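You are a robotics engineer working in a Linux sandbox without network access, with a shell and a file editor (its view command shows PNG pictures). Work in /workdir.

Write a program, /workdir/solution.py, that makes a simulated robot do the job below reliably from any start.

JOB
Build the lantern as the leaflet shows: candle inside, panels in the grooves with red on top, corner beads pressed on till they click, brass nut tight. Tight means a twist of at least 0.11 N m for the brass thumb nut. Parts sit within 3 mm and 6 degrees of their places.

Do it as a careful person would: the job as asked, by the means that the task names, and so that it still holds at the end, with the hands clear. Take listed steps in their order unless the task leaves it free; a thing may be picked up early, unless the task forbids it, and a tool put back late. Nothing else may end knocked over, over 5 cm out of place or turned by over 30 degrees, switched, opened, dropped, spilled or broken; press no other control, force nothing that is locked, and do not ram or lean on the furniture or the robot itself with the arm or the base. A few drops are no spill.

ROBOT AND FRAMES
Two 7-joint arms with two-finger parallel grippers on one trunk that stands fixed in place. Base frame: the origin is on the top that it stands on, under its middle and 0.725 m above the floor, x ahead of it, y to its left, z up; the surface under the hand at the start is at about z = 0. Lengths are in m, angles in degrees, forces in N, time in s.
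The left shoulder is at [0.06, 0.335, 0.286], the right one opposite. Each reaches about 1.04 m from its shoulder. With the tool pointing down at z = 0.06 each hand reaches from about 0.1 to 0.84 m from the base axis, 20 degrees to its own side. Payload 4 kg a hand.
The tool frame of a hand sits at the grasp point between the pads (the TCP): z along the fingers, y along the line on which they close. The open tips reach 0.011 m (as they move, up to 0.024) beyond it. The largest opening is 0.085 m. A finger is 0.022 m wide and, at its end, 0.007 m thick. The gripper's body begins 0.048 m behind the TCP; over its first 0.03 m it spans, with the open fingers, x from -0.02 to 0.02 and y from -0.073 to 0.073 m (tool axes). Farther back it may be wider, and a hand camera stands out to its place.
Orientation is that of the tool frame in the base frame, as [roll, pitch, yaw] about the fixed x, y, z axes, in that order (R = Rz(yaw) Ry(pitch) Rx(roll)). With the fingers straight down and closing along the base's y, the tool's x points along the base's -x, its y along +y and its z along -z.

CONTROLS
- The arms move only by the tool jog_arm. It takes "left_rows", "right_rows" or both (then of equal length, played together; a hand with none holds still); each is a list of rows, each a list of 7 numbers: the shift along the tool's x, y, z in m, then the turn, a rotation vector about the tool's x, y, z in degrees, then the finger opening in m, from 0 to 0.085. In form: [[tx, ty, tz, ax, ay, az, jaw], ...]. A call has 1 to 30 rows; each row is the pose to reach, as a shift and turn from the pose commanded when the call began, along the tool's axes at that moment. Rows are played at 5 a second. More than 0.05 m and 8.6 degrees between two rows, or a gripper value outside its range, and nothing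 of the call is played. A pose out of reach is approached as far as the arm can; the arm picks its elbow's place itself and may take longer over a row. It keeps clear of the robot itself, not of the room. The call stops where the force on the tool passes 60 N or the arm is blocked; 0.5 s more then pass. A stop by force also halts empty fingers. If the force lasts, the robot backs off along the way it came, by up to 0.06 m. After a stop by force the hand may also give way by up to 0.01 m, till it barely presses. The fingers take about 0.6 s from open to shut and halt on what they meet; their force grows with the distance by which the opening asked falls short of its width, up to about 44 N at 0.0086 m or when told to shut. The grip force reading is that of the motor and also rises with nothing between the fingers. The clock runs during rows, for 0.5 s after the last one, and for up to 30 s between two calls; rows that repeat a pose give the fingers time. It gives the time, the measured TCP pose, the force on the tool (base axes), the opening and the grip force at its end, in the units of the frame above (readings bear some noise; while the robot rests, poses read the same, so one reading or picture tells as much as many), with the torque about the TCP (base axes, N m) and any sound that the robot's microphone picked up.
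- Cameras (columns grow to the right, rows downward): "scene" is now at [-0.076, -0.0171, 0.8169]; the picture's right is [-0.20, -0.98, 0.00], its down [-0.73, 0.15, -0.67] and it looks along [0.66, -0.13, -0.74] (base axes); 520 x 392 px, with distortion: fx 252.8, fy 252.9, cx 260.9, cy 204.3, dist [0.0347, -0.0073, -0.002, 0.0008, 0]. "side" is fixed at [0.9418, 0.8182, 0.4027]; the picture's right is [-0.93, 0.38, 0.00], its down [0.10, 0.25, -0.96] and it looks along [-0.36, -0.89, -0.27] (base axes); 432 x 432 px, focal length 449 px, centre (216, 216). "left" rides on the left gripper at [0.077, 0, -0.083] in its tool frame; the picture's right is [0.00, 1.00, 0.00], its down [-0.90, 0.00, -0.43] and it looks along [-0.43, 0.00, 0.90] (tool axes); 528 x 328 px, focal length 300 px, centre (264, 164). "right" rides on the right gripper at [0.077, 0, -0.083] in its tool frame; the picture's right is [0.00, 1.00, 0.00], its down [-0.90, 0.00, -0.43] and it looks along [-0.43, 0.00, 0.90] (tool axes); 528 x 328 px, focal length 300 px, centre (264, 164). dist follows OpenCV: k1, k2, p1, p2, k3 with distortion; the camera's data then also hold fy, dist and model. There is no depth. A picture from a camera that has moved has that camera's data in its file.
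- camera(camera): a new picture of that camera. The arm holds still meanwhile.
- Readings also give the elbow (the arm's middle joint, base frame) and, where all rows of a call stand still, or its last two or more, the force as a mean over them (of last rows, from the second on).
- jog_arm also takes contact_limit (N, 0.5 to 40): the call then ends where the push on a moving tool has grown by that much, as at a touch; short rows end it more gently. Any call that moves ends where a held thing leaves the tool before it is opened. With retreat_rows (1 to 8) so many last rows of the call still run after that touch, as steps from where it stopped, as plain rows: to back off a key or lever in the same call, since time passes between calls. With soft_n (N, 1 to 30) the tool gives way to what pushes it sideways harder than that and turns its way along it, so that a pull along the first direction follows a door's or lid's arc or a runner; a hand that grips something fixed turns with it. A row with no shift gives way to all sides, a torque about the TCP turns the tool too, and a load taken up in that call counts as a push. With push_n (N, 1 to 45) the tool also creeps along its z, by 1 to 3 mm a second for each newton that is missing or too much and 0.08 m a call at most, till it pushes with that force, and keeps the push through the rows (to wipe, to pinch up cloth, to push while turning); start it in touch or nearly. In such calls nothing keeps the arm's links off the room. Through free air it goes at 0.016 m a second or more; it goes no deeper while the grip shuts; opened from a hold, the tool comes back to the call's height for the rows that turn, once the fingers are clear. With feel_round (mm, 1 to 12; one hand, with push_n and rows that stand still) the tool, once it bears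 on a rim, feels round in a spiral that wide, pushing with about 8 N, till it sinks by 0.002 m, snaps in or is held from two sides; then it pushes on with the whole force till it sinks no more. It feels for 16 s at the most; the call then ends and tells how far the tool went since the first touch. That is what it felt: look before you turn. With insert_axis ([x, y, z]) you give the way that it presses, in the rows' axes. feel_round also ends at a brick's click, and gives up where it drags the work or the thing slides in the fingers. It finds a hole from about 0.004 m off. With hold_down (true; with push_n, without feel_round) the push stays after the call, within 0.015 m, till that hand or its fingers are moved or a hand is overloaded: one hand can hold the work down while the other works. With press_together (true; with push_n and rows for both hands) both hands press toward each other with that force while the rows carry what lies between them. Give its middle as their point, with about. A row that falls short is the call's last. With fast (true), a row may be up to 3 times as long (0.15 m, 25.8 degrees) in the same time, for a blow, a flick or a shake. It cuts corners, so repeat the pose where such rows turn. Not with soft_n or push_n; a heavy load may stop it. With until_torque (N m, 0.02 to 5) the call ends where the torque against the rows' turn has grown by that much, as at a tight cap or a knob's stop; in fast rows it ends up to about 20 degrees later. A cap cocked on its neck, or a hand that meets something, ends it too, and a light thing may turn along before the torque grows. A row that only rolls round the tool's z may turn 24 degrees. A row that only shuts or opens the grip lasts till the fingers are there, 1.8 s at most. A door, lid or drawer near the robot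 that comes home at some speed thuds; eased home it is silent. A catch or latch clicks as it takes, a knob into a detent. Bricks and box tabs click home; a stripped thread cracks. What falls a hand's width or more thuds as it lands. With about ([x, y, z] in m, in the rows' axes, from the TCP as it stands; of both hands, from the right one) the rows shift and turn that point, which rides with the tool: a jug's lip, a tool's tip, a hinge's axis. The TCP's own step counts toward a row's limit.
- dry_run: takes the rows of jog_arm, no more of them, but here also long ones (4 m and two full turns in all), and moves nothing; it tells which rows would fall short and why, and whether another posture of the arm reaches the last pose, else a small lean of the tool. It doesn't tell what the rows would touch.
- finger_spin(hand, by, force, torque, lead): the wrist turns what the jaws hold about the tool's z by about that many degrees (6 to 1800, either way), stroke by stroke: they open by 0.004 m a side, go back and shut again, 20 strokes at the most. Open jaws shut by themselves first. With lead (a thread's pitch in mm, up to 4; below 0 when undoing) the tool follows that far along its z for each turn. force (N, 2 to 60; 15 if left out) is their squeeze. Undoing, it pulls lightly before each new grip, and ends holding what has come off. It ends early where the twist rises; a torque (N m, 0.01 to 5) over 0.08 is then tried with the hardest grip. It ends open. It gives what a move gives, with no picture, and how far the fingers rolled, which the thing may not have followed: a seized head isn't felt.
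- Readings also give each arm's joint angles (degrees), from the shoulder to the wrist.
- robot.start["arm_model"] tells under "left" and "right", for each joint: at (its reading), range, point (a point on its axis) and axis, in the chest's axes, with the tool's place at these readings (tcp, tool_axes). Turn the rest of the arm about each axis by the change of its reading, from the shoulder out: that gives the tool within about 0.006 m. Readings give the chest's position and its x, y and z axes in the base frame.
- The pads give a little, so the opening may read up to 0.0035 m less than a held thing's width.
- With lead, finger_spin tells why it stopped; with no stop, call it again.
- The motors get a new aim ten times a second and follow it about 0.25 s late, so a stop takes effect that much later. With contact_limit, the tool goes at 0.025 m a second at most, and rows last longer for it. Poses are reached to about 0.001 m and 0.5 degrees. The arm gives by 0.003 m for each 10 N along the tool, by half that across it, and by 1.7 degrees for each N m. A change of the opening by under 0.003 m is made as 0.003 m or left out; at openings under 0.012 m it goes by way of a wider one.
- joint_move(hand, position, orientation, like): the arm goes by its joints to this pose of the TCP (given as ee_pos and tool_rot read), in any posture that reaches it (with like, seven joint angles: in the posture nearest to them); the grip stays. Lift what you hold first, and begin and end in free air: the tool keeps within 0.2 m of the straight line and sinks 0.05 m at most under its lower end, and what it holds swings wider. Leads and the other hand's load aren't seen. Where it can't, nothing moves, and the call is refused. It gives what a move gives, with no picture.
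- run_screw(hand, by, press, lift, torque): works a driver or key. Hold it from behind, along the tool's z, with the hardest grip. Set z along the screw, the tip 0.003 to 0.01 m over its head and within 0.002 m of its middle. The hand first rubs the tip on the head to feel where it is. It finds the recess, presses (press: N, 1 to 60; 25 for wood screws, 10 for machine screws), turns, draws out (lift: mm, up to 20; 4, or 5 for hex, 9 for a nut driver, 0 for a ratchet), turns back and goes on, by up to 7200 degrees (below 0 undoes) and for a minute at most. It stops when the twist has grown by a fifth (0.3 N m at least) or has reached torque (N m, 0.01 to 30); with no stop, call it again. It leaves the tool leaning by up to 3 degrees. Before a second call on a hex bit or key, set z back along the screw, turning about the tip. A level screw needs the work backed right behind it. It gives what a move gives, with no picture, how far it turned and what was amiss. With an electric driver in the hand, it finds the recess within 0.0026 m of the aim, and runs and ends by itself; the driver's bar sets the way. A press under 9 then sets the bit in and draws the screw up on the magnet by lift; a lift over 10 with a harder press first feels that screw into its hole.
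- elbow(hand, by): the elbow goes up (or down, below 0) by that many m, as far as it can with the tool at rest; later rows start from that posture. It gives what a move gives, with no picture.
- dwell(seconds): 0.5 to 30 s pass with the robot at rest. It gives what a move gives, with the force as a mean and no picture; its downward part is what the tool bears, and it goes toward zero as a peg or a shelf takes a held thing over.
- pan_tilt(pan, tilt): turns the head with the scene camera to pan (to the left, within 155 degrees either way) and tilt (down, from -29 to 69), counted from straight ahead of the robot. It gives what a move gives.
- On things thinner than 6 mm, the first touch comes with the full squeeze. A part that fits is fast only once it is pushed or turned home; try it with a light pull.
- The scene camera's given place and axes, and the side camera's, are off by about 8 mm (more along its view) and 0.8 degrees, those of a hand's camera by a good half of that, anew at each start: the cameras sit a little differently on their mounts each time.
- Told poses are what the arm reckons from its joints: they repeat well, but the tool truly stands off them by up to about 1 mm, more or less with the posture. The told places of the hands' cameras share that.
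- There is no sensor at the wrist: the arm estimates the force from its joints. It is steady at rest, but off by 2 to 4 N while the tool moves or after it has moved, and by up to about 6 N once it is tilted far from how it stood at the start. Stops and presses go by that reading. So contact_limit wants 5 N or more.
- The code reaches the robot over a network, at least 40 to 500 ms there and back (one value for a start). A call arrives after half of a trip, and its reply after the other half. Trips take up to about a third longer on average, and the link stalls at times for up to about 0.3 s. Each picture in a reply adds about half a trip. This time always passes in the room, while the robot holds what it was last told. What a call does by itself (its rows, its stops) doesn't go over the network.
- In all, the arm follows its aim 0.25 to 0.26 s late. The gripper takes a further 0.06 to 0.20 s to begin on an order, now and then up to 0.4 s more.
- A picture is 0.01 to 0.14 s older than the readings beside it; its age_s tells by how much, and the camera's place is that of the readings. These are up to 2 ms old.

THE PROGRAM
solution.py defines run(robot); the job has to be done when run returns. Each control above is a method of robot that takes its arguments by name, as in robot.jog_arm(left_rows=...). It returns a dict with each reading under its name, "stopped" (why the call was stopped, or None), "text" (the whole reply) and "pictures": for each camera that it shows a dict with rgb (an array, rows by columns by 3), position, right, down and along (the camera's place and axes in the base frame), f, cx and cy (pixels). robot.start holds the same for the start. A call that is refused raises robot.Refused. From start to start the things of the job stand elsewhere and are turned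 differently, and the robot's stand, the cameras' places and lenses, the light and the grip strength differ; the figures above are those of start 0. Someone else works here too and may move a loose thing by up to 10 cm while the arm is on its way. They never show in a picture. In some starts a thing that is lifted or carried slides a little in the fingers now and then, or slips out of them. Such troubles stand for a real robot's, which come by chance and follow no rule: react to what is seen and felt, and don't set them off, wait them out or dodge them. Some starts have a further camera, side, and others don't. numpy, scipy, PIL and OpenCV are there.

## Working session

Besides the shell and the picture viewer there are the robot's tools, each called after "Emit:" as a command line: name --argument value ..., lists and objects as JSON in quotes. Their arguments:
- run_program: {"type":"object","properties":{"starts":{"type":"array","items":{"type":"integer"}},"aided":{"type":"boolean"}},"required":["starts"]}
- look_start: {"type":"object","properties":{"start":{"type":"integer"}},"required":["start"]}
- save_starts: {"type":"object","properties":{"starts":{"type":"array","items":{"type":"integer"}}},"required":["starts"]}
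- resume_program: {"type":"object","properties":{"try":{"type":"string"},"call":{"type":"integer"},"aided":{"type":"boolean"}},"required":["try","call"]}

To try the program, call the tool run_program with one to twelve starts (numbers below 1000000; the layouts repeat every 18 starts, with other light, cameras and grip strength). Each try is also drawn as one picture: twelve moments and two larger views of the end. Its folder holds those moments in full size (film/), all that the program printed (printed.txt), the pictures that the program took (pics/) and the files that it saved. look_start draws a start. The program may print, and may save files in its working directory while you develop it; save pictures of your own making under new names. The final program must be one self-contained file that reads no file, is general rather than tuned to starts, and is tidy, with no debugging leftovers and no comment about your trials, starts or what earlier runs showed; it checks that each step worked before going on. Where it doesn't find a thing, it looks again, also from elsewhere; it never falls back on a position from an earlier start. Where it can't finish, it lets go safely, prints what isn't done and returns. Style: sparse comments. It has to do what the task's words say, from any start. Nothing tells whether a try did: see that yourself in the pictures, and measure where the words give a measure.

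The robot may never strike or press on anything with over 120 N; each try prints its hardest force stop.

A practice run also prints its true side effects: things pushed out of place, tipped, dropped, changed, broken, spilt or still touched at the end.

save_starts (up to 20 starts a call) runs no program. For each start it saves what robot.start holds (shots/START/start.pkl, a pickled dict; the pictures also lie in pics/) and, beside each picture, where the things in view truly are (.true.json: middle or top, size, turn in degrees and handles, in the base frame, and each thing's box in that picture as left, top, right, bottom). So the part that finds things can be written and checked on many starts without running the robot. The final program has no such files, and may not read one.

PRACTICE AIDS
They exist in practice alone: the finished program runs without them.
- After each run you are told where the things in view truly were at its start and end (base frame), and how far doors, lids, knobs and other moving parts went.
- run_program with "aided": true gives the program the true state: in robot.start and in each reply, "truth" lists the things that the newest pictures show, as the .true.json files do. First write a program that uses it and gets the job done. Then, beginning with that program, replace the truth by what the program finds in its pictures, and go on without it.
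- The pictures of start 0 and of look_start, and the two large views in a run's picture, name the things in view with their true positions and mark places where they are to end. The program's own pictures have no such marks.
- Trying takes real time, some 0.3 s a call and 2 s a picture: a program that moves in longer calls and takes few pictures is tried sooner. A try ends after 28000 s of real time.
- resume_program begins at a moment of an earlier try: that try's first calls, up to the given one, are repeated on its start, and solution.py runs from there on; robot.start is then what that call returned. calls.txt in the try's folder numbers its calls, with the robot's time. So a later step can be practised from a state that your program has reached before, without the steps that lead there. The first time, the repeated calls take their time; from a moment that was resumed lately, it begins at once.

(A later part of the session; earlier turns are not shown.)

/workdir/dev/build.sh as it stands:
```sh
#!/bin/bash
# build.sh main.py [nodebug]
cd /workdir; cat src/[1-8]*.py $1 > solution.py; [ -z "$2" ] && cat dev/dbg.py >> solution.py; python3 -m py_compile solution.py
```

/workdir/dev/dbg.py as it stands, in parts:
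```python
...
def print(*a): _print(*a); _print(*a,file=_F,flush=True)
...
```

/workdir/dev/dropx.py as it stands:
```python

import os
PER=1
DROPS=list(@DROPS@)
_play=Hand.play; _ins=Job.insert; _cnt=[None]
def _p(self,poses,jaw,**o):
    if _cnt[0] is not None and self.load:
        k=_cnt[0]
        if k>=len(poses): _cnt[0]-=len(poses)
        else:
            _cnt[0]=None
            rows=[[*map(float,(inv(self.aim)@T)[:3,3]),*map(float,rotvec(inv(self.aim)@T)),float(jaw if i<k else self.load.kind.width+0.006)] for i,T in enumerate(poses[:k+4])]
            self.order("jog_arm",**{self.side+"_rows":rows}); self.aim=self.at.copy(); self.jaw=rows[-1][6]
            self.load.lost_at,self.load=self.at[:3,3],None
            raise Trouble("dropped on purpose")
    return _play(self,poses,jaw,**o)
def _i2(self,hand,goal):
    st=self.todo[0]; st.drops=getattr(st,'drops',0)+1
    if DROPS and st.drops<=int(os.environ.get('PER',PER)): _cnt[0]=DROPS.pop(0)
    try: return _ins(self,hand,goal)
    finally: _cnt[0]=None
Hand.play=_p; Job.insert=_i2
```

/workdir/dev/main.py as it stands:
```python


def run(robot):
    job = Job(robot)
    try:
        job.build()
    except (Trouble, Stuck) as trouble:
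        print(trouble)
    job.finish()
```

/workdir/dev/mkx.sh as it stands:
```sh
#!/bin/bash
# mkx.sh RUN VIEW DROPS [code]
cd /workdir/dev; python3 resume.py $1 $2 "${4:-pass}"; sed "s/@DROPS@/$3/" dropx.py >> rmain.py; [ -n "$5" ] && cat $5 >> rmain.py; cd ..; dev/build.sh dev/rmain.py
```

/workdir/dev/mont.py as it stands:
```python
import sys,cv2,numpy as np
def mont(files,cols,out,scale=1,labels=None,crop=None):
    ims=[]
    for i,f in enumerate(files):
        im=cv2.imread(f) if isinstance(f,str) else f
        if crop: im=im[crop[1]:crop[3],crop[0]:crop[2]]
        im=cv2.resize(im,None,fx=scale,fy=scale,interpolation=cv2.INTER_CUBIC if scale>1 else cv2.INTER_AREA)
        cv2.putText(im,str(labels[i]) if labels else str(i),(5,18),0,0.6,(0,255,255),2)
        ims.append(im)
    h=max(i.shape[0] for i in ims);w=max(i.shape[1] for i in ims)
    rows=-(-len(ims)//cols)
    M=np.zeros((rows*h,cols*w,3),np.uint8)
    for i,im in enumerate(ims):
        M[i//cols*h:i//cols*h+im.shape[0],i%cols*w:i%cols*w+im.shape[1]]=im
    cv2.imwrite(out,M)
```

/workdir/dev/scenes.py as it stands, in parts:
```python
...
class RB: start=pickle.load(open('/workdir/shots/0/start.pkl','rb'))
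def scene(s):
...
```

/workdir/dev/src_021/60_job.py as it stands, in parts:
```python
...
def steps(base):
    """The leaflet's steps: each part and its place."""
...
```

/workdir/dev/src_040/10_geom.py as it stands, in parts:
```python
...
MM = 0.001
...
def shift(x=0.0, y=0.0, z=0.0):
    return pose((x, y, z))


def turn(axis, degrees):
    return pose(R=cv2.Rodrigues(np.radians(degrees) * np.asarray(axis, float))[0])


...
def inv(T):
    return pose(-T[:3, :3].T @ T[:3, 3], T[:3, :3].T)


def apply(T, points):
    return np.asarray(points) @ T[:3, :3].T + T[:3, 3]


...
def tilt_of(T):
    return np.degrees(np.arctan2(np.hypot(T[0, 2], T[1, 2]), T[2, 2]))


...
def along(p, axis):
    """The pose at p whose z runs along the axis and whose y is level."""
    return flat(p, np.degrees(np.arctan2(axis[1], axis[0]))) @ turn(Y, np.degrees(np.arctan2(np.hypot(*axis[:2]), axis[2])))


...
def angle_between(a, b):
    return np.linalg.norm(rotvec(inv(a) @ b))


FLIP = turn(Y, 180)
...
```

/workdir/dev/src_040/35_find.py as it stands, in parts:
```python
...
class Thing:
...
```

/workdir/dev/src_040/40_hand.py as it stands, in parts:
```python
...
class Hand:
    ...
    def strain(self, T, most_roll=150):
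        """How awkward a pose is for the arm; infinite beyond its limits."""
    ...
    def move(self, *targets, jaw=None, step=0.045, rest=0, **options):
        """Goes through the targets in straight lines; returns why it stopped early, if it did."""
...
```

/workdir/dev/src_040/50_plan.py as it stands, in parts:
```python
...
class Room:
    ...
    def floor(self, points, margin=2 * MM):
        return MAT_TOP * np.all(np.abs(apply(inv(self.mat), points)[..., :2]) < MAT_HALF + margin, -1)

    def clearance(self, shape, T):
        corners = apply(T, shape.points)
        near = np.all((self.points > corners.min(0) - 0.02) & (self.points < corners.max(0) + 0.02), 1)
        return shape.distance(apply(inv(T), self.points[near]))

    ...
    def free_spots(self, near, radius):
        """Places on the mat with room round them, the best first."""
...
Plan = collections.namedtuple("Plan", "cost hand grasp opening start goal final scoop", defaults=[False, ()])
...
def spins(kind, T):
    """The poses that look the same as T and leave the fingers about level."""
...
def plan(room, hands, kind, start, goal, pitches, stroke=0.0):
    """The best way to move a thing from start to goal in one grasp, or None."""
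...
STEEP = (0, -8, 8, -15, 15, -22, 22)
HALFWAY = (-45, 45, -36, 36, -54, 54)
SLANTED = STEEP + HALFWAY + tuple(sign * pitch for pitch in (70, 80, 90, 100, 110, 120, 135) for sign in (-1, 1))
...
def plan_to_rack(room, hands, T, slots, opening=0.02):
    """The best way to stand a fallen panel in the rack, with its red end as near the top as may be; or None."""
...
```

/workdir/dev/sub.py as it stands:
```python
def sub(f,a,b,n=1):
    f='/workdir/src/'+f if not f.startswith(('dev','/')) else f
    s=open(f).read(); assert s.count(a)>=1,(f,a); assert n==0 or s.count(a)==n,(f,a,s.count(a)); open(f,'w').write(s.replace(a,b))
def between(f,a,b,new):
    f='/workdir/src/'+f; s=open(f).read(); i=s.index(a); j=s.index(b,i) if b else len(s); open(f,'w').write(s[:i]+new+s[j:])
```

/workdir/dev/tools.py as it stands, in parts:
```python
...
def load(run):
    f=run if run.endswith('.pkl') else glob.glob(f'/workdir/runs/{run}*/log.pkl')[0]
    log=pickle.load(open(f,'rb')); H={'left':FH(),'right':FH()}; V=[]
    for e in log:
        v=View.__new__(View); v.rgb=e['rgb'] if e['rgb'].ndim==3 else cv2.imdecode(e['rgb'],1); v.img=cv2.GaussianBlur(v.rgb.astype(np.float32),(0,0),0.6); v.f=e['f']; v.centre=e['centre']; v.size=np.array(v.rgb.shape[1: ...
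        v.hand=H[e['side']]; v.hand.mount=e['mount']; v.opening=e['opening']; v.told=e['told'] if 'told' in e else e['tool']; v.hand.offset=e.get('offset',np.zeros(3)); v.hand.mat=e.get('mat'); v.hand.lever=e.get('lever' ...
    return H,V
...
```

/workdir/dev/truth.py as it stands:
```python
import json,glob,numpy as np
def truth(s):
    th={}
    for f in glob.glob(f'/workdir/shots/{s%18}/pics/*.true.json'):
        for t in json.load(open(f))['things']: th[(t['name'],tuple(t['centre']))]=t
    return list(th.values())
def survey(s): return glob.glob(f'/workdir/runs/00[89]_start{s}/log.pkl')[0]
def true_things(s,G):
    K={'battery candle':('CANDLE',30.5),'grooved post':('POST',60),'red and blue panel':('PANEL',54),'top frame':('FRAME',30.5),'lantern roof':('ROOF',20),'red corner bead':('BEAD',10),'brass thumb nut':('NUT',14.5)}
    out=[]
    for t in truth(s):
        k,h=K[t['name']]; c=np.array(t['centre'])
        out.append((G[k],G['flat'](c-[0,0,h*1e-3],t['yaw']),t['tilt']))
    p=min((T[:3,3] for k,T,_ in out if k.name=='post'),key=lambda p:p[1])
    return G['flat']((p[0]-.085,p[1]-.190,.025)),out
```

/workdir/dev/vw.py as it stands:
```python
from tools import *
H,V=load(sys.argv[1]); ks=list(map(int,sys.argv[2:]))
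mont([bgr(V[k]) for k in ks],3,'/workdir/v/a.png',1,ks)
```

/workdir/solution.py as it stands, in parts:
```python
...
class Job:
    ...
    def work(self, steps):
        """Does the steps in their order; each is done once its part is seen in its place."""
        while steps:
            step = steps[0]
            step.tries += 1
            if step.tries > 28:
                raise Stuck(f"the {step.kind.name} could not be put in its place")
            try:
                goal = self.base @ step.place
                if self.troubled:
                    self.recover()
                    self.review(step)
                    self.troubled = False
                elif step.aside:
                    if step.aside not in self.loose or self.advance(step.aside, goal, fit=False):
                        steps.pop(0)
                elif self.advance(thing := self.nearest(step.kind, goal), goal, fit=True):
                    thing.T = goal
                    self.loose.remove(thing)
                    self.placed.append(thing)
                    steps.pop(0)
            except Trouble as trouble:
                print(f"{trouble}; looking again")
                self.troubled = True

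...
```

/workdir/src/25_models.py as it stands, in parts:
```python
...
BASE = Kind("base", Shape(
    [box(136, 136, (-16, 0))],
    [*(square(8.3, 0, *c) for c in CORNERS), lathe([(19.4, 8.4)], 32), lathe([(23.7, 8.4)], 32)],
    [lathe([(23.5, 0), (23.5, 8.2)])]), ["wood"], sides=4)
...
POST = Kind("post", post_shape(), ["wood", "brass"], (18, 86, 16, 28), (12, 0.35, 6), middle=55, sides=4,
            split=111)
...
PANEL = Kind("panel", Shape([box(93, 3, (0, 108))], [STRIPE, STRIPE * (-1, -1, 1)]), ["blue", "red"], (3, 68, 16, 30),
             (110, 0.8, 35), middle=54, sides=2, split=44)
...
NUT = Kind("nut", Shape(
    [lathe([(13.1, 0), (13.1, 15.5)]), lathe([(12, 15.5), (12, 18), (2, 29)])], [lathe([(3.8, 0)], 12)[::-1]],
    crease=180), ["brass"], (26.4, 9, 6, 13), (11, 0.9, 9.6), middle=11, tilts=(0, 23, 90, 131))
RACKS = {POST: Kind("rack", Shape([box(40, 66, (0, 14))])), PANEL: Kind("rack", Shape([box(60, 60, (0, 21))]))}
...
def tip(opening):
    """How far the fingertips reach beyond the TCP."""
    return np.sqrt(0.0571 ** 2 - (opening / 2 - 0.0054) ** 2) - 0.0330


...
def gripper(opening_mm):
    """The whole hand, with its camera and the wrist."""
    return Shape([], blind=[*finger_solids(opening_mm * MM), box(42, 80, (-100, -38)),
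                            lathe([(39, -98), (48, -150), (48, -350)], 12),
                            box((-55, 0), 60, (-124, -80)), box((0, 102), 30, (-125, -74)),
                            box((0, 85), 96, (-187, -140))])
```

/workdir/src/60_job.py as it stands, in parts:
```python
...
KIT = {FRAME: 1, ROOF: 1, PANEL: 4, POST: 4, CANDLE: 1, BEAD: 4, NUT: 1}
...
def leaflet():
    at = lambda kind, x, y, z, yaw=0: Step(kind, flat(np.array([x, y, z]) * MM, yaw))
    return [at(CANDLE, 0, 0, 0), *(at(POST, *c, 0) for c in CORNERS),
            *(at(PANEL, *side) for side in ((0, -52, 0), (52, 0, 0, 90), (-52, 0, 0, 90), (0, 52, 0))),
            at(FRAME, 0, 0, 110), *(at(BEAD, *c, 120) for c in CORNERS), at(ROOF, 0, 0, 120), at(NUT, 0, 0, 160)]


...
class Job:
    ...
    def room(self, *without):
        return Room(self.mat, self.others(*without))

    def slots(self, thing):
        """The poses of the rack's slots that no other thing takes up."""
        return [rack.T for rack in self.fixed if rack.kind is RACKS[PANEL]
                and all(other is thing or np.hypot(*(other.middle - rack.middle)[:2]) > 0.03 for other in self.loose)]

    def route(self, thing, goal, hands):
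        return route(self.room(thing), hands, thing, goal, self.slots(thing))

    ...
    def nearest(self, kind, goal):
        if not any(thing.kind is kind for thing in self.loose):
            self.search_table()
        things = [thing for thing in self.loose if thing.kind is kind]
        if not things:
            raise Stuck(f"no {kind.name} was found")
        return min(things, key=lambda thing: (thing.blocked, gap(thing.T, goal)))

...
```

```bash
cd /workdir/dev; cat scenes.py; cat p3.py; cat tools.py | head -40; python3 vw.py 041_start93 10 11 87
```

```text
from tools import *
from truth import *
import time
class RB: start=pickle.load(open('/workdir/shots/0/start.pkl','rb'))
def scene(s):
    f='/workdir/dev/scenes.pkl'; C=pickle.load(open(f,'rb')) if os.path.exists(f) else {}
    if s not in C:
        M=pickle.load(open('/workdir/dev/mounts.pkl','rb'))
        H,V=load(survey(s)); B,th=true_things(s,globals())
        for h in H: H[h].mat=mat_colour([v for v in V if v.side==h]); H[h].mount=M[s,h]
        C[s]=(B,[(k.name,match(V,k,T[:3,3],.02,[0,MAT_TOP]).T if t>3 else T) for k,T,t in th]); pickle.dump(C,open(f,'wb'))
    B,th=C[s]; job=Job(RB); job.mat=job.base=B; job.loose=[Thing(KINDS[n],T) for n,T in th]
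    job.fixed=[Thing(BASE,B)]+[Thing(RACKS[t.kind],flat((*t.T[:2,3],MAT_TOP))) for t in job.loose if t.kind in RACKS]
    return job
from scenes import *
def desc(p,t):
    g=p.grasp; ang=np.degrees(np.arctan2(-g[0,2],-g[2,2])); 
    return f"{p.hand.side[0]}{p.cost:.0f}{'S' if p.scoop else 'g'}{ang:.0f}/t{tilt_of(p.start@g@FLIP):.0f}>k{tilt_of(p.goal)/90:.0f}t{tilt_of(p.goal@g@FLIP):.0f}"
rng=np.random.default_rng(int(sys.argv[1]))
def settle_flat(room,T):
    return T
for s in map(int,sys.argv[2:]):
  for n in (0,2):
    job=scene(s); steps=job.todo
    for st in steps[:5+n]:
        t=job.nearest(st.kind,job.base@st.place); job.loose.remove(t); t.T=job.base@st.place; job.placed.append(t)
    G=job.base@steps[5+n].place; t=job.nearest(PANEL,G); room=job.room(t); o=[]
    for it in range(5000):
        if len(o)>=3: break
        c=job.base[:3,3]*(1,1,0)+(rng.uniform(-.12,.12),rng.uniform(-.15,.2),MAT_TOP+1.5*MM)
        t.T=flat(c,rng.uniform(0,360))@turn(X,90)@shift(z=-.054)
        if room.clearance(Shape([box(93,24,(0,108))]),t.T)<-.003 or cKDTree(room.points[:,:2]).query(c[:2])[0]<.04: continue
        t0=time.time(); q=f"({(t.middle-job.base[:3,3])[0]*1e3:.0f},{(t.middle-job.base[:3,3])[1]*1e3:.0f} y{np.degrees(np.arctan2(t.T[1,2],t.T[0,2])):.0f})"
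        for i in range(10):
            p=job.route(t,G,job.hands)
            if not p:
                c,f=plan_push(room,job.hands,t.T,job.slots(t))
                if np.isinf(c): q+=' FAIL'; break
                h=f[0]; t.T=f[2]@t.T; q+=f" P{h.side[0]}({(t.middle-job.base[:3,3])[0]*1e3:.0f},{(t.middle-job.base[:3,3])[1]*1e3:.0f})"; continue
            if p.final: q+=' ok'; break
            q+=' '+desc(p,t); t.T=p.goal
        o.append(q+f" {time.time()-t0:.0f}s")
    print(s%18,n,job.base[:2,3].round(2),'\n   '+'\n   '.join(o),flush=True)
import sys,glob,pickle,os
sys.path.insert(0,'/workdir/dev')
from mont import mont
for _f in sorted(glob.glob('/workdir/src/[1-8]*.py')): exec(compile(open(_f).read(),_f,'exec'))
np.set_printoptions(precision=2,suppress=True,linewidth=200)
class FH:
    def __init__(s): s.offset=np.zeros(3); s.lever=np.zeros(3); s.bias=np.zeros(3); s.mount=MOUNT.copy(); s.opening=0.085
def load_old(f):
    H={'left':FH(),'right':FH()}; log=pickle.load(open(f,'rb')); V=[]
    for h in H:
        d=[e['o'][h+'_ee_pos']-View(e['cam'],H[h]).tool[:3,3] for e in log if e['side']==h]
        if d: H[h].offset=np.mean(d,0)
    for e in log:
        h=H[e['side']]; h.opening=e['o'][e['side']+'_opening']; v=View(e['cam'],h); v.tag=e['tag']; v.side=e['side']; V.append(v)
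    return H,V
def draw(view,terms,s=3,crop=None,pad=25,col=(0,255,0)):
    im=cv2.resize(view.rgb[:,:,::-1],None,fx=s,fy=s,interpolation=cv2.INTER_CUBIC); U=[]
    for t in terms:
        sh,T=t[:2]
        P,N,rim=outline(view,sh,T,spacing=3); P=P[view.shows(apply(T,P),t[2] if len(t)>2 else ())]; uv=view.project(apply(T,P)); U.append(uv)
        for q in uv: cv2.circle(im,tuple(np.round(((q+.5)*s-.5)*16).astype(int)),14,col,-1,cv2.LINE_AA,4)
    if crop=='auto':
        U=np.vstack(U); crop=(*np.maximum(U.min(0)-pad,0).astype(int),*(U.max(0)+pad).astype(int)) if len(U) else None
    if crop is not None: im=im[crop[1]*s:crop[3]*s,crop[0]*s:crop[2]*s]
    return np.ascontiguousarray(im)
def scan(make,p,terms,keys,step=0.3,reach=2,rounds=3):
    """coordinate fit of shape parameters; terms(shape)->[(view,shape,T,others)]"""
    def cost(q):
        sh=make(q); c=[];w=[]
        for v,s,T,o in terms(sh):
            P,N,rim=outline(v,s,T,spacing=2); k=v.shows(apply(T,P),o); P,N,rim=P[k],N[k],rim[k]; uv=v.project(apply(T,P))
            off,tr=find_edges(v,s,uv,N,rim,reach); c.append(tr*np.exp(-.5*(off/.8)**2))
        c=np.concatenate(c); return c.mean()
    for r in range(rounds):
        for k in keys:
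            ds=np.array([-2,-1,0,1,2])*step; cs=[cost({**p,k:p[k]+d}) for d in ds]
            a=np.polyfit(ds,cs,2); d=np.clip(-a[1]/2/a[0],ds[0],ds[-1]) if a[0]<0 else ds[np.argmax(cs)]
            p[k]=round(float(p[k]+d),2)
    return cost(p)
def load(run):
```

View /workdir/v/a.png

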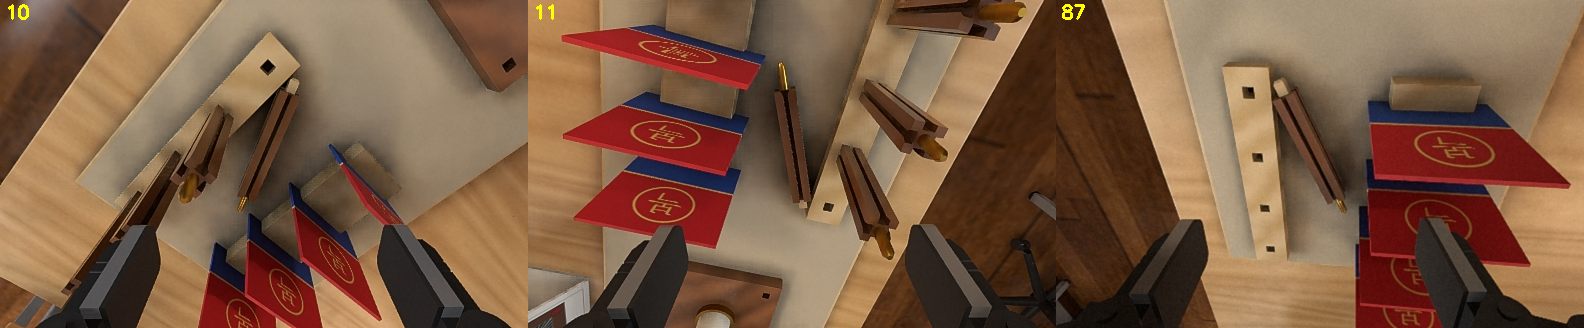

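```bash
cd /workdir/dev; python3 - <<'E'
from sub import *
between('50_plan.py','def route(',None,'''def snatch(room, hands, T):
    """The best grasp on a hemmed-in post at a heading off its own, so that the closing fingers turn it; or None."""
    best = Plan(np.inf, *[None] * 5)
    for skew, height, pitch in itertools.product(sorted(range(-36, 37, 4), key=abs), range(18, 92, 4), (-90, 90)):
        grasp = shift(z=height * MM) @ FLIP @ turn(Y, pitch) @ shift(z=6.5 * MM - tip(POST.width))
        opening = POST.width / np.cos(np.radians(skew)) + 0.022 * np.tan(np.radians(abs(skew))) + 7 * MM
        price = abs(skew) / 8 + abs(height - 55) / 20
        for tool, hand in itertools.product(spins(POST, T) @ grasp @ turn(Z, skew), hands):
            if tool[2, 2] < -0.55 and price < best.cost:
                cost = price + room.cost(hand, tool, POST.width, opening, 0.08)
                best = min(best, Plan(cost, hand, grasp, opening, tool @ inv(grasp), None), key=lambda option: option.cost)
    return best if best.hand else None


def onward(room, move, kind, goal):
    """The move, ended at this goal; or None."""
    cost, T = min(((room.cost(move.hand, T @ move.grasp, kind.width, move.opening, 0.03), T) for T in spins(kind, goal)),
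                  key=lambda option: option[0])
    return move._replace(cost=move.cost + cost, goal=T) if np.isfinite(cost) else None


def route(room, hands, thing, goal, slots):
    """The next move for a thing: to the goal if it can, else to a better stance on the mat; or None."""
    kind = thing.kind
    pitches = (0,) if kind is NUT else STEEP + HALFWAY * (kind is POST and thing.fallen)
    direct = plan(room, hands, kind, thing.T, goal, pitches, kind.stroke)
    if direct:
        return direct._replace(final=True)
    if kind is PANEL:
        return plan_to_rack(room, hands, thing.T, slots) if thing.fallen else None
    places = room.free_spots(thing.middle, kind.radius)[:10]
    for spot in places if kind is not POST else ():
        upright = plan(room, hands, kind, thing.T, resting(kind, spot), SLANTED)
        if upright:
            return upright
    hemmed = not plan(room, hands, kind, thing.T, thing.T, SLANTED)
    skewed = snatch(room, hands, thing.T) if hemmed and kind is POST else None
    for spot in places if skewed or not hemmed else ():
        options = []
        for lying in (resting(kind, spot, yaw, 90) for yaw in range(0, 360, 30)):
            if room.clearance(kind.shape, lying) > 0.01 and room.floor(apply(lying, kind.shape.points)).all():
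                after = goal if kind is POST else resting(kind, spot)
                second = plan(room, hands, kind, shift(z=-MM) @ lying, after, HALFWAY)
                first = second and (onward(room, skewed, kind, lying) if skewed
                                    else plan(room, hands, kind, thing.T, lying, SLANTED))
                if first:
                    options.append(first._replace(cost=first.cost + second.cost))
        if options:
            return min(options, key=lambda option: option.cost)
    return None
''')
E
cat > p5.py <<'E'
from scenes import *
rng=np.random.default_rng(int(sys.argv[1])); N=int(sys.argv[2])
for s in map(int,sys.argv[3:]):
    job=scene(s); steps=job.todo
    for st in steps[:4]:
        t=job.nearest(st.kind,job.base@st.place); job.loose.remove(t); t.T=job.base@st.place; job.placed.append(t)
    G=job.base@steps[4].place; t=job.nearest(POST,G); room=job.room(t); o=[]
    for it in range(5000):
        if len(o)>=N: break
        c=job.base[:3,3]*(1,1,0)+(rng.uniform(-.03,.19),rng.uniform(.05,.42),0)
        c[2]=room.floor(c); yaw=rng.uniform(0,360)
        t.T=shift(z=-MM)@resting(POST,c,yaw,90)
        if room.clearance(POST.shape,t.T)<0 or room.floor(apply(t.T,POST.shape.points)).max()>c[2]: continue
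        t0=time.time(); q=f"({(t.middle-job.base[:3,3])[0]*1e3:.0f},{(t.middle-job.base[:3,3])[1]*1e3:.0f} y{yaw:.0f})"
        for i in range(5):
            p=job.route(t,G,job.hands)
            if not p: q+=' FAIL'; break
            if p.final: q+=' ok'; break
            sk=angle_between(along(t.T[:3,3],t.T[:3,2]),along(t.T[:3,3],p.start[:3,2]))
            q+=f" {p.hand.side[0]}{p.cost:.0f}"+(f"S{sk:.0f}" if sk>1 else ''); t.T=shift(z=-MM)@p.goal
        o.append(q+f" {time.time()-t0:.0f}s")
    print(s%18,job.base[:2,3].round(2),' | '.join(o),flush=True)
E
(timeout 550 python3 p5.py 1 25 21 > /tmp/a.txt &  timeout 550 python3 p5.py 2 25 24 > /tmp/b.txt; wait); cat /tmp/a.txt /tmp/b.txt
```

```text
3 [0.5  0.01] (70,100 y145) r14 ok 2s | (15,147 y270) r15 ok 2s | (31,109 y349) r16 ok 2s | (143,121 y289) l18 ok 2s | (128,359 y101) l19 ok 3s | (17,287 y290) l15S28 ok 3s | (24,334 y76) ok 0s | (189,140 y92) ok 0s | (124,98 y135) l15 ok 2s | (184,337 y285) l16 ok 1s | (182,199 y106) l15 ok 1s | (11,195 y83) r18 ok 2s | (135,214 y75) ok 0s | (-2,132 y202) r14 ok 1s | (33,340 y90) ok 0s | (96,109 y343) r16 ok 1s | (128,152 y48) l16 ok 1s | (136,74 y60) l16 ok 1s | (30,263 y290) l16 ok 3s | (29,155 y297) r17 ok 2s | (134,97 y290) r16 ok 1s | (13,140 y178) r15 ok 1s | (17,338 y100) l17 ok 3s | (64,95 y348) r15 ok 1s | (105,143 y36) l17 ok 1s
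6 [ 0.55 -0.08] (28,160 y293) r15 ok 0s | (56,119 y125) l16 ok 0s | (123,90 y38) r17 ok 0s | (45,243 y78) FAIL 1s | (138,201 y71) l15 ok 0s | (8,117 y217) r16 ok 0s | (35,393 y282) l16 ok 0s | (-27,160 y4) l17 ok 2s | (186,215 y115) ok 0s | (16,213 y109) r18 ok 2s | (182,72 y75) r18 ok 1s | (169,371 y286) l15 ok 0s | (-11,144 y223) r13 ok 0s | (15,145 y168) l15 ok 0s | (122,380 y87) ok 0s | (181,313 y266) l14 ok 0s | (184,149 y93) ok 0s | (182,55 y284) l18 ok 1s | (130,386 y97) ok 0s | (127,138 y27) l16 ok 0s | (134,66 y252) r16 ok 0s | (146,277 y102) ok 0s | (131,148 y4) l17 ok 0s | (10,323 y65) ok 0s | (67,132 y322) r18 ok 0s
```

```bash
cd /workdir/dev; python3 resume.py 041_start93 86 "job.todo=job.todo[:1]"; cd ..; dev/build.sh dev/rmain.py; grep -c snatch solution.py
```

```text
view 86 is call 322 -> resume at call 321
2
```

```bash
cd /workdir; wc -l runs/041_start93/calls.txt; sed -n '1,2p;321,323p;403,405p' runs/041_start93/calls.txt | cut -c1-120; grep -E "^  \.32[1-3] " runs/041_start93/trace.txt | cut -c1-80
```

```text
662 runs/041_start93/calls.txt
1 2.6 s jog_arm
2 5.1 s jog_arm
321 661.3 s jog_arm
322 662.8 s jog_arm
323 664.4 s jog_arm
403 800.6 s jog_arm
404 800.7 s camera
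405 805.7 s jog_arm
  .321 12 t800.6 r at [521.7,241.4,120.4] [-170.4,-7.4,-0.4] F[0.4,0.5,1.8] o85.
  .323 21 t805.7 r at [517.5,217.3,163.7] [-175.0,3.4,-73.3] F[-1.1,-0.7,-0.3] o
```

Emit:
resume_program --try "041_start93" --call 404

```text
start 93: the program ran to its end; ended at 1413 s after 265 calls; force stops 0; side effects: none; picture: runs/042_start93/film.png
truly, at the start (base frame, m): battery candle middle [0.573, 0.153, 0.04], turned 142.0 degrees; grooved post middle [0.585, 0.205, 0.083], turned 90.0 degrees; grooved post middle [0.585, 0.265, 0.083], turned 90.0 degrees; grooved post middle [0.585, 0.325, 0.083], turned 90.0 degrees; grooved post middle [0.585, 0.385, 0.083], turned 90.0 degrees; red and blue panel middle [0.445, 0.214, 0.063], turned 180.0 degrees; red and blue panel middle [0.445, 0.27, 0.063], turned 180.0 degrees; red and blue panel middle [0.445, 0.326, 0.063], turned 180.0 degrees; red and blue panel middle [0.445, 0.382, 0.063], turned 180.0 degrees; top frame middle [0.436, -0.146, 0.04], turned 5.0 degrees; lantern roof middle [0.424, -0.334, 0.029], turned -134.0 degrees; red corner bead middle [0.563, -0.085, 0.019], turned -114.0 degrees; red corner bead middle [0.623, -0.017, 0.019], turned -48.0 degrees; red corner bead middle [0.63, -0.307, 0.019], turned 108.0 degrees; red corner bead middle [0.617, -0.392, 0.019], turned -10.0 degrees; brass thumb nut middle [0.52, -0.383, 0.024], turned 71.0 degrees
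truly, at the end (base frame, m): battery candle middle [0.5, 0.014, 0.056], turned 156.0 degrees; grooved post middle [0.533, 0.262, 0.018], turned 115.0 degrees; grooved post middle [0.552, 0.067, 0.085], turned 180.0 degrees; grooved post middle [0.552, -0.037, 0.085], turned 0.0 degrees; grooved post middle [0.448, -0.037, 0.085], turned 0.0 degrees; red and blue panel middle [0.445, 0.214, 0.063], turned 180.0 degrees; red and blue panel middle [0.442, 0.271, 0.063], turned -180.0 degrees; red and blue panel middle [0.445, 0.326, 0.063], turned 180.0 degrees; red and blue panel middle [0.445, 0.382, 0.063], turned 180.0 degrees; top frame middle [0.436, -0.146, 0.04], turned 5.0 degrees; lantern roof middle [0.424, -0.334, 0.029], turned -134.0 degrees; red corner bead middle [0.563, -0.085, 0.019], turned -114.0 degrees; red corner bead middle [0.623, -0.017, 0.019], turned -48.0 degrees; red corner bead middle [0.63, -0.307, 0.019], turned 108.0 degrees; red corner bead middle [0.617, -0.392, 0.019], turned -11.0 degrees; brass thumb nut middle [0.52, -0.383, 0.024], turned 71.0 degrees
no grasp reaches the post; looking again
no grasp reaches the post; looking again
no grasp reaches the post; looking again
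no grasp reaches the post; looking again
no grasp reaches the post; looking again
no grasp reaches the post; looking again
no grasp reaches the post; looking again
no grasp reaches the post; looking again
no grasp reaches the post; looking again
no grasp reaches the post; looking again
no grasp reaches the post; looking again
no grasp reaches the post; looking again
no grasp reaches the post; looking again
no grasp reaches the post; looking again
the post could not be put in its place
not done: post
```

```bash
cd /workdir; cat > dev/tr.sh <<'E'
#!/bin/bash
grep -v "^  \." /workdir/runs/$1/trace.txt | grep -v " check \| load \| base " | cut -c1-130 | awk '$3=="left"{printf " %.1f", $NF; next}{printf "\n%s",$0}'; echo
E
r=$(ls runs | tail -1); echo $r; dev/tr.sh $r | head -40
```

```text
042_start93

#9 v2 seen post 0.79 [535.1 257.3  20.7] 90.138 [0.76, 0.9, 0.75]
no grasp reaches the post; looking again
#28 v8 seen post 0.79 [534.7 258.2  20.2] 90.75 [0.74, 0.89, 0.78]
no grasp reaches the post; looking again
#47 v14 seen post 0.82 [534.9 257.3  19.5] 90.077 [0.8, 0.91, 0.79]
no grasp reaches the post; looking again
#64 v20 seen post 0.79 [534.9 257.2  19.9] 89.934 [0.93, 0.76, 0.74]
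no grasp reaches the post; looking again
#83 v26 seen post 0.8 [535.1 257.1  19.4] 89.826 [0.77, 0.9, 0.77]
no grasp reaches the post; looking again
#102 v32 seen post 0.79 [535.1 257.3  19.5] 89.67 [0.75, 0.88, 0.79]
no grasp reaches the post; looking again
#121 v38 seen post 0.79 [535.  257.6  20.6] 90.408 [0.76, 0.9, 0.77]
no grasp reaches the post; looking again
#140 v44 seen post 0.8 [534.8 257.5  19.4] 89.961 [0.76, 0.92, 0.78]
no grasp reaches the post; looking again
#159 v50 seen post 0.8 [535.1 257.3  19.1] 89.793 [0.77, 0.9, 0.78]
no grasp reaches the post; looking again
#178 v56 seen post 0.8 [535.  257.3  19.4] 89.896 [0.77, 0.92, 0.78]
no grasp reaches the post; looking again
#197 v62 seen post 0.8 [535.  257.2  19.3] 89.956 [0.77, 0.91, 0.77]
no grasp reaches the post; looking again
#216 v68 seen post 0.79 [535.1 257.5  19.4] 90.073 [0.76, 0.89, 0.76]
no grasp reaches the post; looking again
#235 v74 seen post 0.81 [534.8 257.4  18.8] 89.873 [0.79, 0.91, 0.79]
no grasp reaches the post; looking again
#254 v80 seen post 0.79 [535.1 257.3  19.8] 90.169 [0.77, 0.9, 0.76]
no grasp reaches the post; looking again
the post could not be put in its place
not done: post
```

```bash
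cd /workdir/dev; cat >> scenes.py <<'E'
def logged(run,k):
    L=pickle.load(open(f'/workdir/runs/{run}/log.pkl','rb')); e=L[k]; job=Job(RB); job.mat=job.base=e['base']; K={k.name:k for k in [*KIT,BASE]}
    for n,T,g in e['things']: getattr(job,g).append(Thing(K.get(n) or RACKS[POST if T[0,3]>job.base[0,3] else PANEL],T))
    job.todo=leaflet()[len(job.placed):]
    return job
E
cat > p6.py <<'E'
from scenes import *
job=logged('042_start93',5); t=[t for t in job.loose if t.kind is POST][0]; room=job.room(t)
print(t.T, [ (p.T[:3,3]*1e3).round(0) for p in job.loose+job.fixed if p.kind in (PANEL,RACKS[POST])])
res=[]
for skew,height,pitch in itertools.product(range(-36,37,4),range(10,100,2),(-90,90)):
    grasp = shift(z=height * MM) @ FLIP @ turn(Y, pitch) @ shift(z=6.5 * MM - tip(POST.width))
    opening = POST.width / np.cos(np.radians(skew)) + 0.022 * np.tan(np.radians(abs(skew))) + 7 * MM
    for tool in spins(POST,t.T)@grasp@turn(Z,skew):
        if tool[2,2]<-.55:
            g=gripper(round(opening/MM)); res.append((room.clearance(g,tool)*1e3,skew,height,pitch,tilt_of(tool@FLIP),(apply(tool,gripper(18).points)[:,2].min())*1e3,[h.strain(tool) for h in job.hands]))
res.sort(key=lambda r:-r[0])
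for r in res[:8]: print(np.round(r[:6],1),np.round(r[6],1))
E
python3 p6.py
```

```text
[[-0.01 -0.92 -0.4   0.56]
 [-0.01 -0.4   0.92  0.21]
 [-1.    0.01 -0.    0.02]
 [ 0.    0.    0.    1.  ]] [array([444., 215.,  11.]), array([444., 271.,  11.]), array([444., 327.,  12.]), array([445., 383.,  10.]), array([584., 266.,   9.]), array([584., 324.,   9.]), array([584., 206.,   9.]), array([584., 385.,   9.])]
[  3.4  32.   88.  -90.    0.5  13.9] [0.2 inf]
[  3.2  -8.   60.  -90.    0.5  14. ] [ 0. inf]
[  2.9  -4.   56.  -90.    0.5  14. ] [ 0. inf]
[  2.9  32.   90.  -90.    0.5  13.9] [0.2 inf]
[  2.8  -4.   58.  -90.    0.5  14. ] [ 0. inf]
[  2.7  -8.   58.  -90.    0.5  14. ] [ 0. inf]
[  2.7  -8.   62.  -90.    0.5  14. ] [ 0. inf]
[  2.7   0.   56.  -90.    0.5  14. ] [ 0. inf]
```

```bash
cd /workdir/dev; cat > p6.py <<'E'
from scenes import *
job=logged('042_start93',5); t=[t for t in job.loose if t.kind is POST][0]; room=job.room(t); G=job.base@job.todo[0].place
p=plan(room,job.hands,POST,t.T,t.T,SLANTED); print('self',p and p.cost)
s=snatch(room,job.hands,t.T); print('snatch',s and (s.cost,s.hand.side))
for spot in room.free_spots(t.middle,POST.radius)[:10]:
    o=[]
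    for yaw in range(0,360,30):
        lying=resting(POST,spot,yaw,90)
        if room.clearance(POST.shape, lying) > 0.01 and room.floor(apply(lying, POST.shape.points)).all():
            second=plan(room,job.hands,POST,shift(z=-MM)@lying,G,HALFWAY)
            o.append((yaw,second and round(second.cost),s and (lambda m:m and round(m.cost))(onward(room,s,POST,lying))))
    print((spot*1e3).round(),o)
E
python3 p6.py
```

```text
self 9.172544438151053
snatch (np.float64(1.8074297194577589), 'left')
[ 590. -185.    9.] [(60, None, None), (90, None, None), (120, None, None), (240, None, None), (270, None, None), (300, None, None)]
[ 590. -225.    9.] [(60, None, None), (90, None, None), (120, None, None), (240, None, None), (270, None, None)]
[ 560. -265.    9.] [(0, None, None), (30, None, None), (60, None, None), (90, 10, None), (120, None, None), (180, None, None), (210, None, None), (240, None, None), (270, None, None), (300, None, None)]
[500. 135.   9.] [(0, None, None), (180, None, 2)]
[530. 135.   9.] [(0, None, None), (180, None, 3), (330, None, None)]
[470. 135.   9.] [(0, None, None), (30, None, 2), (150, None, None), (180, None, 2), (210, None, 2), (330, None, None)]
[440. 135.   9.] [(0, 9, None), (30, None, 2), (150, None, 2), (180, None, 2), (210, None, 2), (330, None, None)]
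[410. 135.   9.] []
[ 590. -145.    9.] [(60, None, None), (240, None, None)]
[ 530. -265.    9.] [(0, None, None), (30, None, None), (60, None, None), (90, 10, None), (150, None, None), (180, None, None), (270, None, None), (330, None, None)]
```

```bash
cd /workdir/dev; python3 - <<'E'
from sub import *
between('50_plan.py','    hemmed = not plan(',None,'''    skewed = snatch(room, hands, thing.T) if kind is POST else None
    escape = None
    for spot in places:
        options = []
        for lying in (resting(kind, spot, yaw, 90) for yaw in range(0, 360, 30)):
            if room.clearance(kind.shape, lying) > 0.01 and room.floor(apply(lying, kind.shape.points)).all():
                after = goal if kind is POST else resting(kind, spot)
                second = plan(room, hands, kind, shift(z=-MM) @ lying, after, HALFWAY)
                plain = skewed and onward(room, skewed, kind, lying)
                first = second and (plan(room, hands, kind, thing.T, lying, SLANTED) or plain)
                if first:
                    options.append(first._replace(cost=first.cost + second.cost))
                if np.linalg.norm(spot - thing.middle) > 0.05:
                    escape = escape or plain
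        if options:
            return min(options, key=lambda option: option.cost)
    return escape
''')
E
cat > p6.py <<'E'
from scenes import *
for k in (5,11,17,23):
    job=logged('042_start93',k); t=[t for t in job.loose if t.kind is POST][0]; G=job.base@job.todo[0].place; q=''; t0=time.time()
    for i in range(5):
        p=job.route(t,G,job.hands)
        if not p: q+=' FAIL'; break
        if p.final: q+=' ok'; break
        sk=angle_between(along(t.T[:3,3],t.T[:3,2]),along(t.T[:3,3],p.start[:3,2]))
        t.T=shift(z=-MM)@p.goal; q+=f" {p.hand.side[0]}{p.cost:.0f}"+(f"S{sk:.0f}" if sk>1 else '')+str((t.middle*1e3).round())
    print(q,round(time.time()-t0))
E
python3 p6.py
```

```text
 l2S4[500. 135.  18.] r15[ 560. -265.   18.] ok 5
 l2S4[500. 135.  18.] r15[ 560. -265.   18.] ok 5
 l2S4[500. 135.  18.] r15[ 560. -265.   18.] ok 5
 l2[500. 135.  18.] r15[ 560. -265.   18.] ok 5
```

```bash
cd /workdir/dev; python3 resume.py 041_start93 86 "job.todo=job.todo[:1]; job.todo[0].tries=16"; cd ..; dev/build.sh dev/rmain.py
```

```text
view 86 is call 322 -> resume at call 321
```

Emit:
resume_program --try "041_start93" --call 404

```text
start 93: the program ran to its end; ended at 1274 s after 268 calls; force stops 0; side effects: none; picture: runs/043_start93/film.png
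truly, at the start (base frame, m): battery candle middle [0.573, 0.153, 0.04], turned 142.0 degrees; grooved post middle [0.585, 0.205, 0.083], turned 90.0 degrees; grooved post middle [0.585, 0.265, 0.083], turned 90.0 degrees; grooved post middle [0.585, 0.325, 0.083], turned 90.0 degrees; grooved post middle [0.585, 0.385, 0.083], turned 90.0 degrees; red and blue panel middle [0.445, 0.214, 0.063], turned 180.0 degrees; red and blue panel middle [0.445, 0.27, 0.063], turned 180.0 degrees; red and blue panel middle [0.445, 0.326, 0.063], turned 180.0 degrees; red and blue panel middle [0.445, 0.382, 0.063], turned 180.0 degrees; top frame middle [0.436, -0.146, 0.04], turned 5.0 degrees; lantern roof middle [0.424, -0.334, 0.029], turned -134.0 degrees; red corner bead middle [0.563, -0.085, 0.019], turned -114.0 degrees; red corner bead middle [0.623, -0.017, 0.019], turned -48.0 degrees; red corner bead middle [0.63, -0.307, 0.019], turned 108.0 degrees; red corner bead middle [0.617, -0.392, 0.019], turned -10.0 degrees; brass thumb nut middle [0.52, -0.383, 0.024], turned 71.0 degrees
truly, at the end (base frame, m): battery candle middle [0.5, 0.014, 0.056], turned 156.0 degrees; grooved post middle [0.593, -0.221, 0.018], turned 61.0 degrees; grooved post middle [0.552, 0.067, 0.085], turned 180.0 degrees; grooved post middle [0.552, -0.037, 0.085], turned 0.0 degrees; grooved post middle [0.448, -0.037, 0.085], turned 0.0 degrees; red and blue panel middle [0.445, 0.214, 0.063], turned 180.0 degrees; red and blue panel middle [0.442, 0.271, 0.063], turned -180.0 degrees; red and blue panel middle [0.445, 0.326, 0.063], turned 180.0 degrees; red and blue panel middle [0.445, 0.382, 0.063], turned 180.0 degrees; top frame middle [0.436, -0.146, 0.04], turned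 5.0 degrees; lantern roof middle [0.424, -0.334, 0.029], turned -134.0 degrees; red corner bead middle [0.563, -0.085, 0.019], turned -114.0 degrees; red corner bead middle [0.623, -0.017, 0.019], turned -48.0 degrees; red corner bead middle [0.63, -0.307, 0.019], turned 108.0 degrees; red corner bead middle [0.617, -0.392, 0.019], turned -11.0 degrees; brass thumb nut middle [0.52, -0.383, 0.024], turned 71.0 degrees
the post could not be put in its place
not done: post
```

```bash
cd /workdir; r=$(ls runs | tail -1); echo $r; dev/tr.sh $r | head -40
```

```text
043_start93

#9 v2 seen post 0.77 [534.8 256.9  18.8] 90.062 [0.75, 0.84, 0.72]
#11 v3 seen post 0.75 [534.6 256.9  18.3] 89.837 [0.73, 0.83, 0.65, 0.8]
#15 v3 move post left False False 2.1
#32 v7 seen post 0.76 [499.4 136.5  18.7] 90.07 [0.69, 0.72, 0.88]
#35 v8 seen post 0.77 [499.2 136.4  18.4] 90.107 [0.71, 0.7, 0.88, 0.8]
#39 v8 move post right False False 1.3
#57 v12 seen post 0.79 [ 589.2 -183.9   19.1] 90.255 [0.76, 0.71, 0.93]
#61 v13 seen post 0.79 [ 589.2 -183.9   19.1] 90.22 [0.76, 0.71, 0.93, 0.74]
#64 v13 move post right False False 0.1
#79 v17 seen post 0.76 [ 559.4 -264.2   18.9] 89.958 [0.74, 0.68, 0.86]
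#82 v18 seen post 0.78 [ 559.4 -264.2   18.8] 89.928 [0.75, 0.67, 0.87, 0.87]
#87 v18 move post right False False 0.1
#103 v22 seen post 0.74 [ 589.8 -225.    19.2] 89.94 [0.71, 0.79, 0.71]
#106 v23 seen post 0.74 [ 589.8 -225.    19.3] 89.944 [0.72, 0.78, 0.71, 0.76]
#109 v23 move post right False False 0.1
#126 v27 seen post 0.77 [ 560.1 -264.7   18.4] 90.007 [0.7, 0.75, 0.88]
#129 v28 seen post 0.78 [ 560.  -264.8   18.6] 89.958 [0.72, 0.72, 0.85, 0.87]
#132 v28 move post right False False 0.1
#148 v32 seen post 0.75 [ 590.5 -224.1   18. ] 89.896 [0.73, 0.78, 0.75]
#151 v33 seen post 0.75 [ 590.4 -224.3   18.1] 89.894 [0.73, 0.77, 0.75, 0.77]
#154 v33 move post right False False 0.1
#170 v37 seen post 0.77 [ 560.2 -265.3   18. ] 89.88 [0.7, 0.75, 0.89]
#173 v38 seen post 0.75 [ 560.1 -265.2   18.1] 89.932 [0.71, 0.72, 0.87, 0.69]
#176 v38 move post right False False 0.1
#192 v42 seen post 0.74 [ 589.7 -225.3   18.3] 90.022 [0.72, 0.77, 0.76]
#195 v43 seen post 0.6 [ 589.7 -225.3   18.3] 90.024 [0.72, 0.78, 0.76, 0.04]
#204 v46 seen post 0.89 [ 562.9 -160.3   18. ] 89.62 [0.92, 0.94, 0.81]
#207 v47 seen post 0.86 [ 563.  -160.4   18.2] 89.602 [0.89, 0.94, 0.81, 0.77]
#210 v47 move post right False False 0.1
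#226 v51 seen post 0.76 [ 590.7 -224.9   18.4] 89.92 [0.73, 0.8, 0.75]
#229 v52 seen post 0.75 [ 590.6 -225.    18.5] 89.916 [0.72, 0.78, 0.75, 0.75]
#232 v52 move post right False False 0.1
#250 v56 seen post 0.77 [ 560.1 -264.3   18.8] 90.003 [0.74, 0.7, 0.89]
#253 v57 seen post 0.79 [ 560.2 -264.3   18.9] 90.044 [0.74, 0.7, 0.88, 0.88]
#257 v57 move post right False False 0.1
the post could not be put in its place
not done: post
```

```bash
cd /workdir/dev; python3 - <<'E'
from sub import *
sub('50_plan.py','''def route(room, hands, thing, goal, slots):
    """The next move for a thing: to the goal if it can, else to a better stance on the mat; or None."""
''','''def route(room, hands, thing, goal, slots, next_hands):
    """The next move for a thing: to the goal if it can, else to a better stance on the mat; or None."""
''')
sub('50_plan.py','second = plan(room, hands, kind, shift(z=-MM)','second = plan(room, next_hands, kind, shift(z=-MM)')
sub('60_job.py','thing, goal, self.slots(thing))','thing, goal, self.slots(thing), self.hands)')
E
python3 resume.py 041_start93 86 "job.todo=job.todo[:1]; job.todo[0].tries=20"; cd ..; dev/build.sh dev/rmain.py
```

```text
view 86 is call 322 -> resume at call 321
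```

Emit:
resume_program --try "041_start93" --call 404

```text
start 93: the program ran to its end; ended at 1004 s after 88 calls; force stops 0; side effects: none; picture: runs/044_start93/film.png
truly, at the start (base frame, m): battery candle middle [0.573, 0.153, 0.04], turned 142.0 degrees; grooved post middle [0.585, 0.205, 0.083], turned 90.0 degrees; grooved post middle [0.585, 0.265, 0.083], turned 90.0 degrees; grooved post middle [0.585, 0.325, 0.083], turned 90.0 degrees; grooved post middle [0.585, 0.385, 0.083], turned 90.0 degrees; red and blue panel middle [0.445, 0.214, 0.063], turned 180.0 degrees; red and blue panel middle [0.445, 0.27, 0.063], turned 180.0 degrees; red and blue panel middle [0.445, 0.326, 0.063], turned 180.0 degrees; red and blue panel middle [0.445, 0.382, 0.063], turned 180.0 degrees; top frame middle [0.436, -0.146, 0.04], turned 5.0 degrees; lantern roof middle [0.424, -0.334, 0.029], turned -134.0 degrees; red corner bead middle [0.563, -0.085, 0.019], turned -114.0 degrees; red corner bead middle [0.623, -0.017, 0.019], turned -48.0 degrees; red corner bead middle [0.63, -0.307, 0.019], turned 108.0 degrees; red corner bead middle [0.617, -0.392, 0.019], turned -10.0 degrees; brass thumb nut middle [0.52, -0.383, 0.024], turned 71.0 degrees
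truly, at the end (base frame, m): battery candle middle [0.5, 0.014, 0.056], turned 156.0 degrees; grooved post middle [0.448, 0.067, 0.085], turned -91.0 degrees; grooved post middle [0.552, 0.067, 0.085], turned 180.0 degrees; grooved post middle [0.552, -0.037, 0.085], turned 0.0 degrees; grooved post middle [0.448, -0.037, 0.085], turned 0.0 degrees; red and blue panel middle [0.445, 0.214, 0.063], turned 180.0 degrees; red and blue panel middle [0.442, 0.271, 0.063], turned -180.0 degrees; red and blue panel middle [0.445, 0.326, 0.063], turned 180.0 degrees; red and blue panel middle [0.445, 0.382, 0.063], turned 180.0 degrees; top frame middle [0.436, -0.146, 0.04], turned 5.0 degrees; lantern roof middle [0.424, -0.334, 0.029], turned -134.0 degrees; red corner bead middle [0.563, -0.085, 0.019], turned -114.0 degrees; red corner bead middle [0.623, -0.017, 0.019], turned -48.0 degrees; red corner bead middle [0.63, -0.307, 0.019], turned 108.0 degrees; red corner bead middle [0.617, -0.392, 0.019], turned -11.0 degrees; brass thumb nut middle [0.52, -0.383, 0.024], turned 71.0 degrees
```

```bash
cd /workdir; r=$(ls runs | tail -1); echo $r; dev/tr.sh $r | head -40
```

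```text
044_start93

#9 v2 seen post 0.76 [534.7 256.9  18.4] 90.228 [0.76, 0.82, 0.7]
#11 v3 seen post 0.73 [534.5 256.9  17.9] 89.992 [0.77, 0.79, 0.63, 0.76]
#14 v3 move post left False False 2.2
#31 v7 seen post 0.79 [499.6 136.3  18.8] 90.187 [0.74, 0.75, 0.88]
#34 v8 seen post 0.81 [499.6 136.3  18.8] 90.174 [0.74, 0.74, 0.88, 0.95]
#38 v8 move post right False False 14.7
#59 v12 seen post 0.85 [ 559.2 -263.9   18.8] 89.802 [0.8, 0.79, 0.96]
#65 v13 seen post 0.8 [ 559.2 -263.8   18.8] 89.868 [0.81, 0.78, 0.95, 0.44]
#70 v13 move post left True True 9.7 1.8
#86 v16 seen post 0.77 [447.3  67.1  81.1] 0.051 [0.77, 0.8]
#86 v16 placed post [-0.4 -0.2  1.1] [-0.3 -0.3  1.1] 0.859
```

```bash
cd /workdir; for c in 343 370 400 428 456 486 510; do grep -A4 "^#$c v[0-9]* move" runs/040_start93/trace.txt | cut -c1-52 | awk 'NR==1{printf "%s %s: ",$1,$4;next} /^  \./{printf "%s %s | ",$2,$6} END{print ""}'; done; cd dev; ./mkx.sh 040_start93 78 "[7,99,99,99,99,99,99]"
```

```text
#343 top: 3 [522.1,-193.5,72.9] | 11 [500.0,15.4,218.3] | 6 [499.6,14.9,194.5] | 
#370 bead: 3 [625.9,-13.7,66.6] | 8 [555.8,70.7,208.9] | 6 [556.3,70.8,187.5] | 
#400 bead: 3 [565.6,-91.8,66.6] | 15 [557.2,-42.5,209.0] | 5 [557.8,-42.5,189.1] | 
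#428 bead: 3 [630.0,-307.5,63.9] | 14 [448.3,-36.5,206.2] | 6 [448.1,-37.0,185.6] | 
#456 bead: 3 [617.0,-391.6,63.8] | 19 [448.9,67.9,206.6] | 5 [448.3,67.7,186.4] | 
#486 roof: 3 [424.0,-334.3,86.3] | 16 [498.6,16.3,231.2] | 6 [499.9,15.6,209.4] | 
#510 nut: 3 [519.6,-382.9,63.0] | 15 [500.0,15.1,245.6] | 6 [500.0,14.6,224.6] | 
view 78 is call 334 -> resume at call 333
```

```bash
cd /workdir/dev; ./mkx.sh 040_start93 78 "[8,6,12,11,16,13,13]"; sed -i 's/step.tries > 28/step.tries > 12/' ../solution.py
```

```text
view 78 is call 334 -> resume at call 333
```

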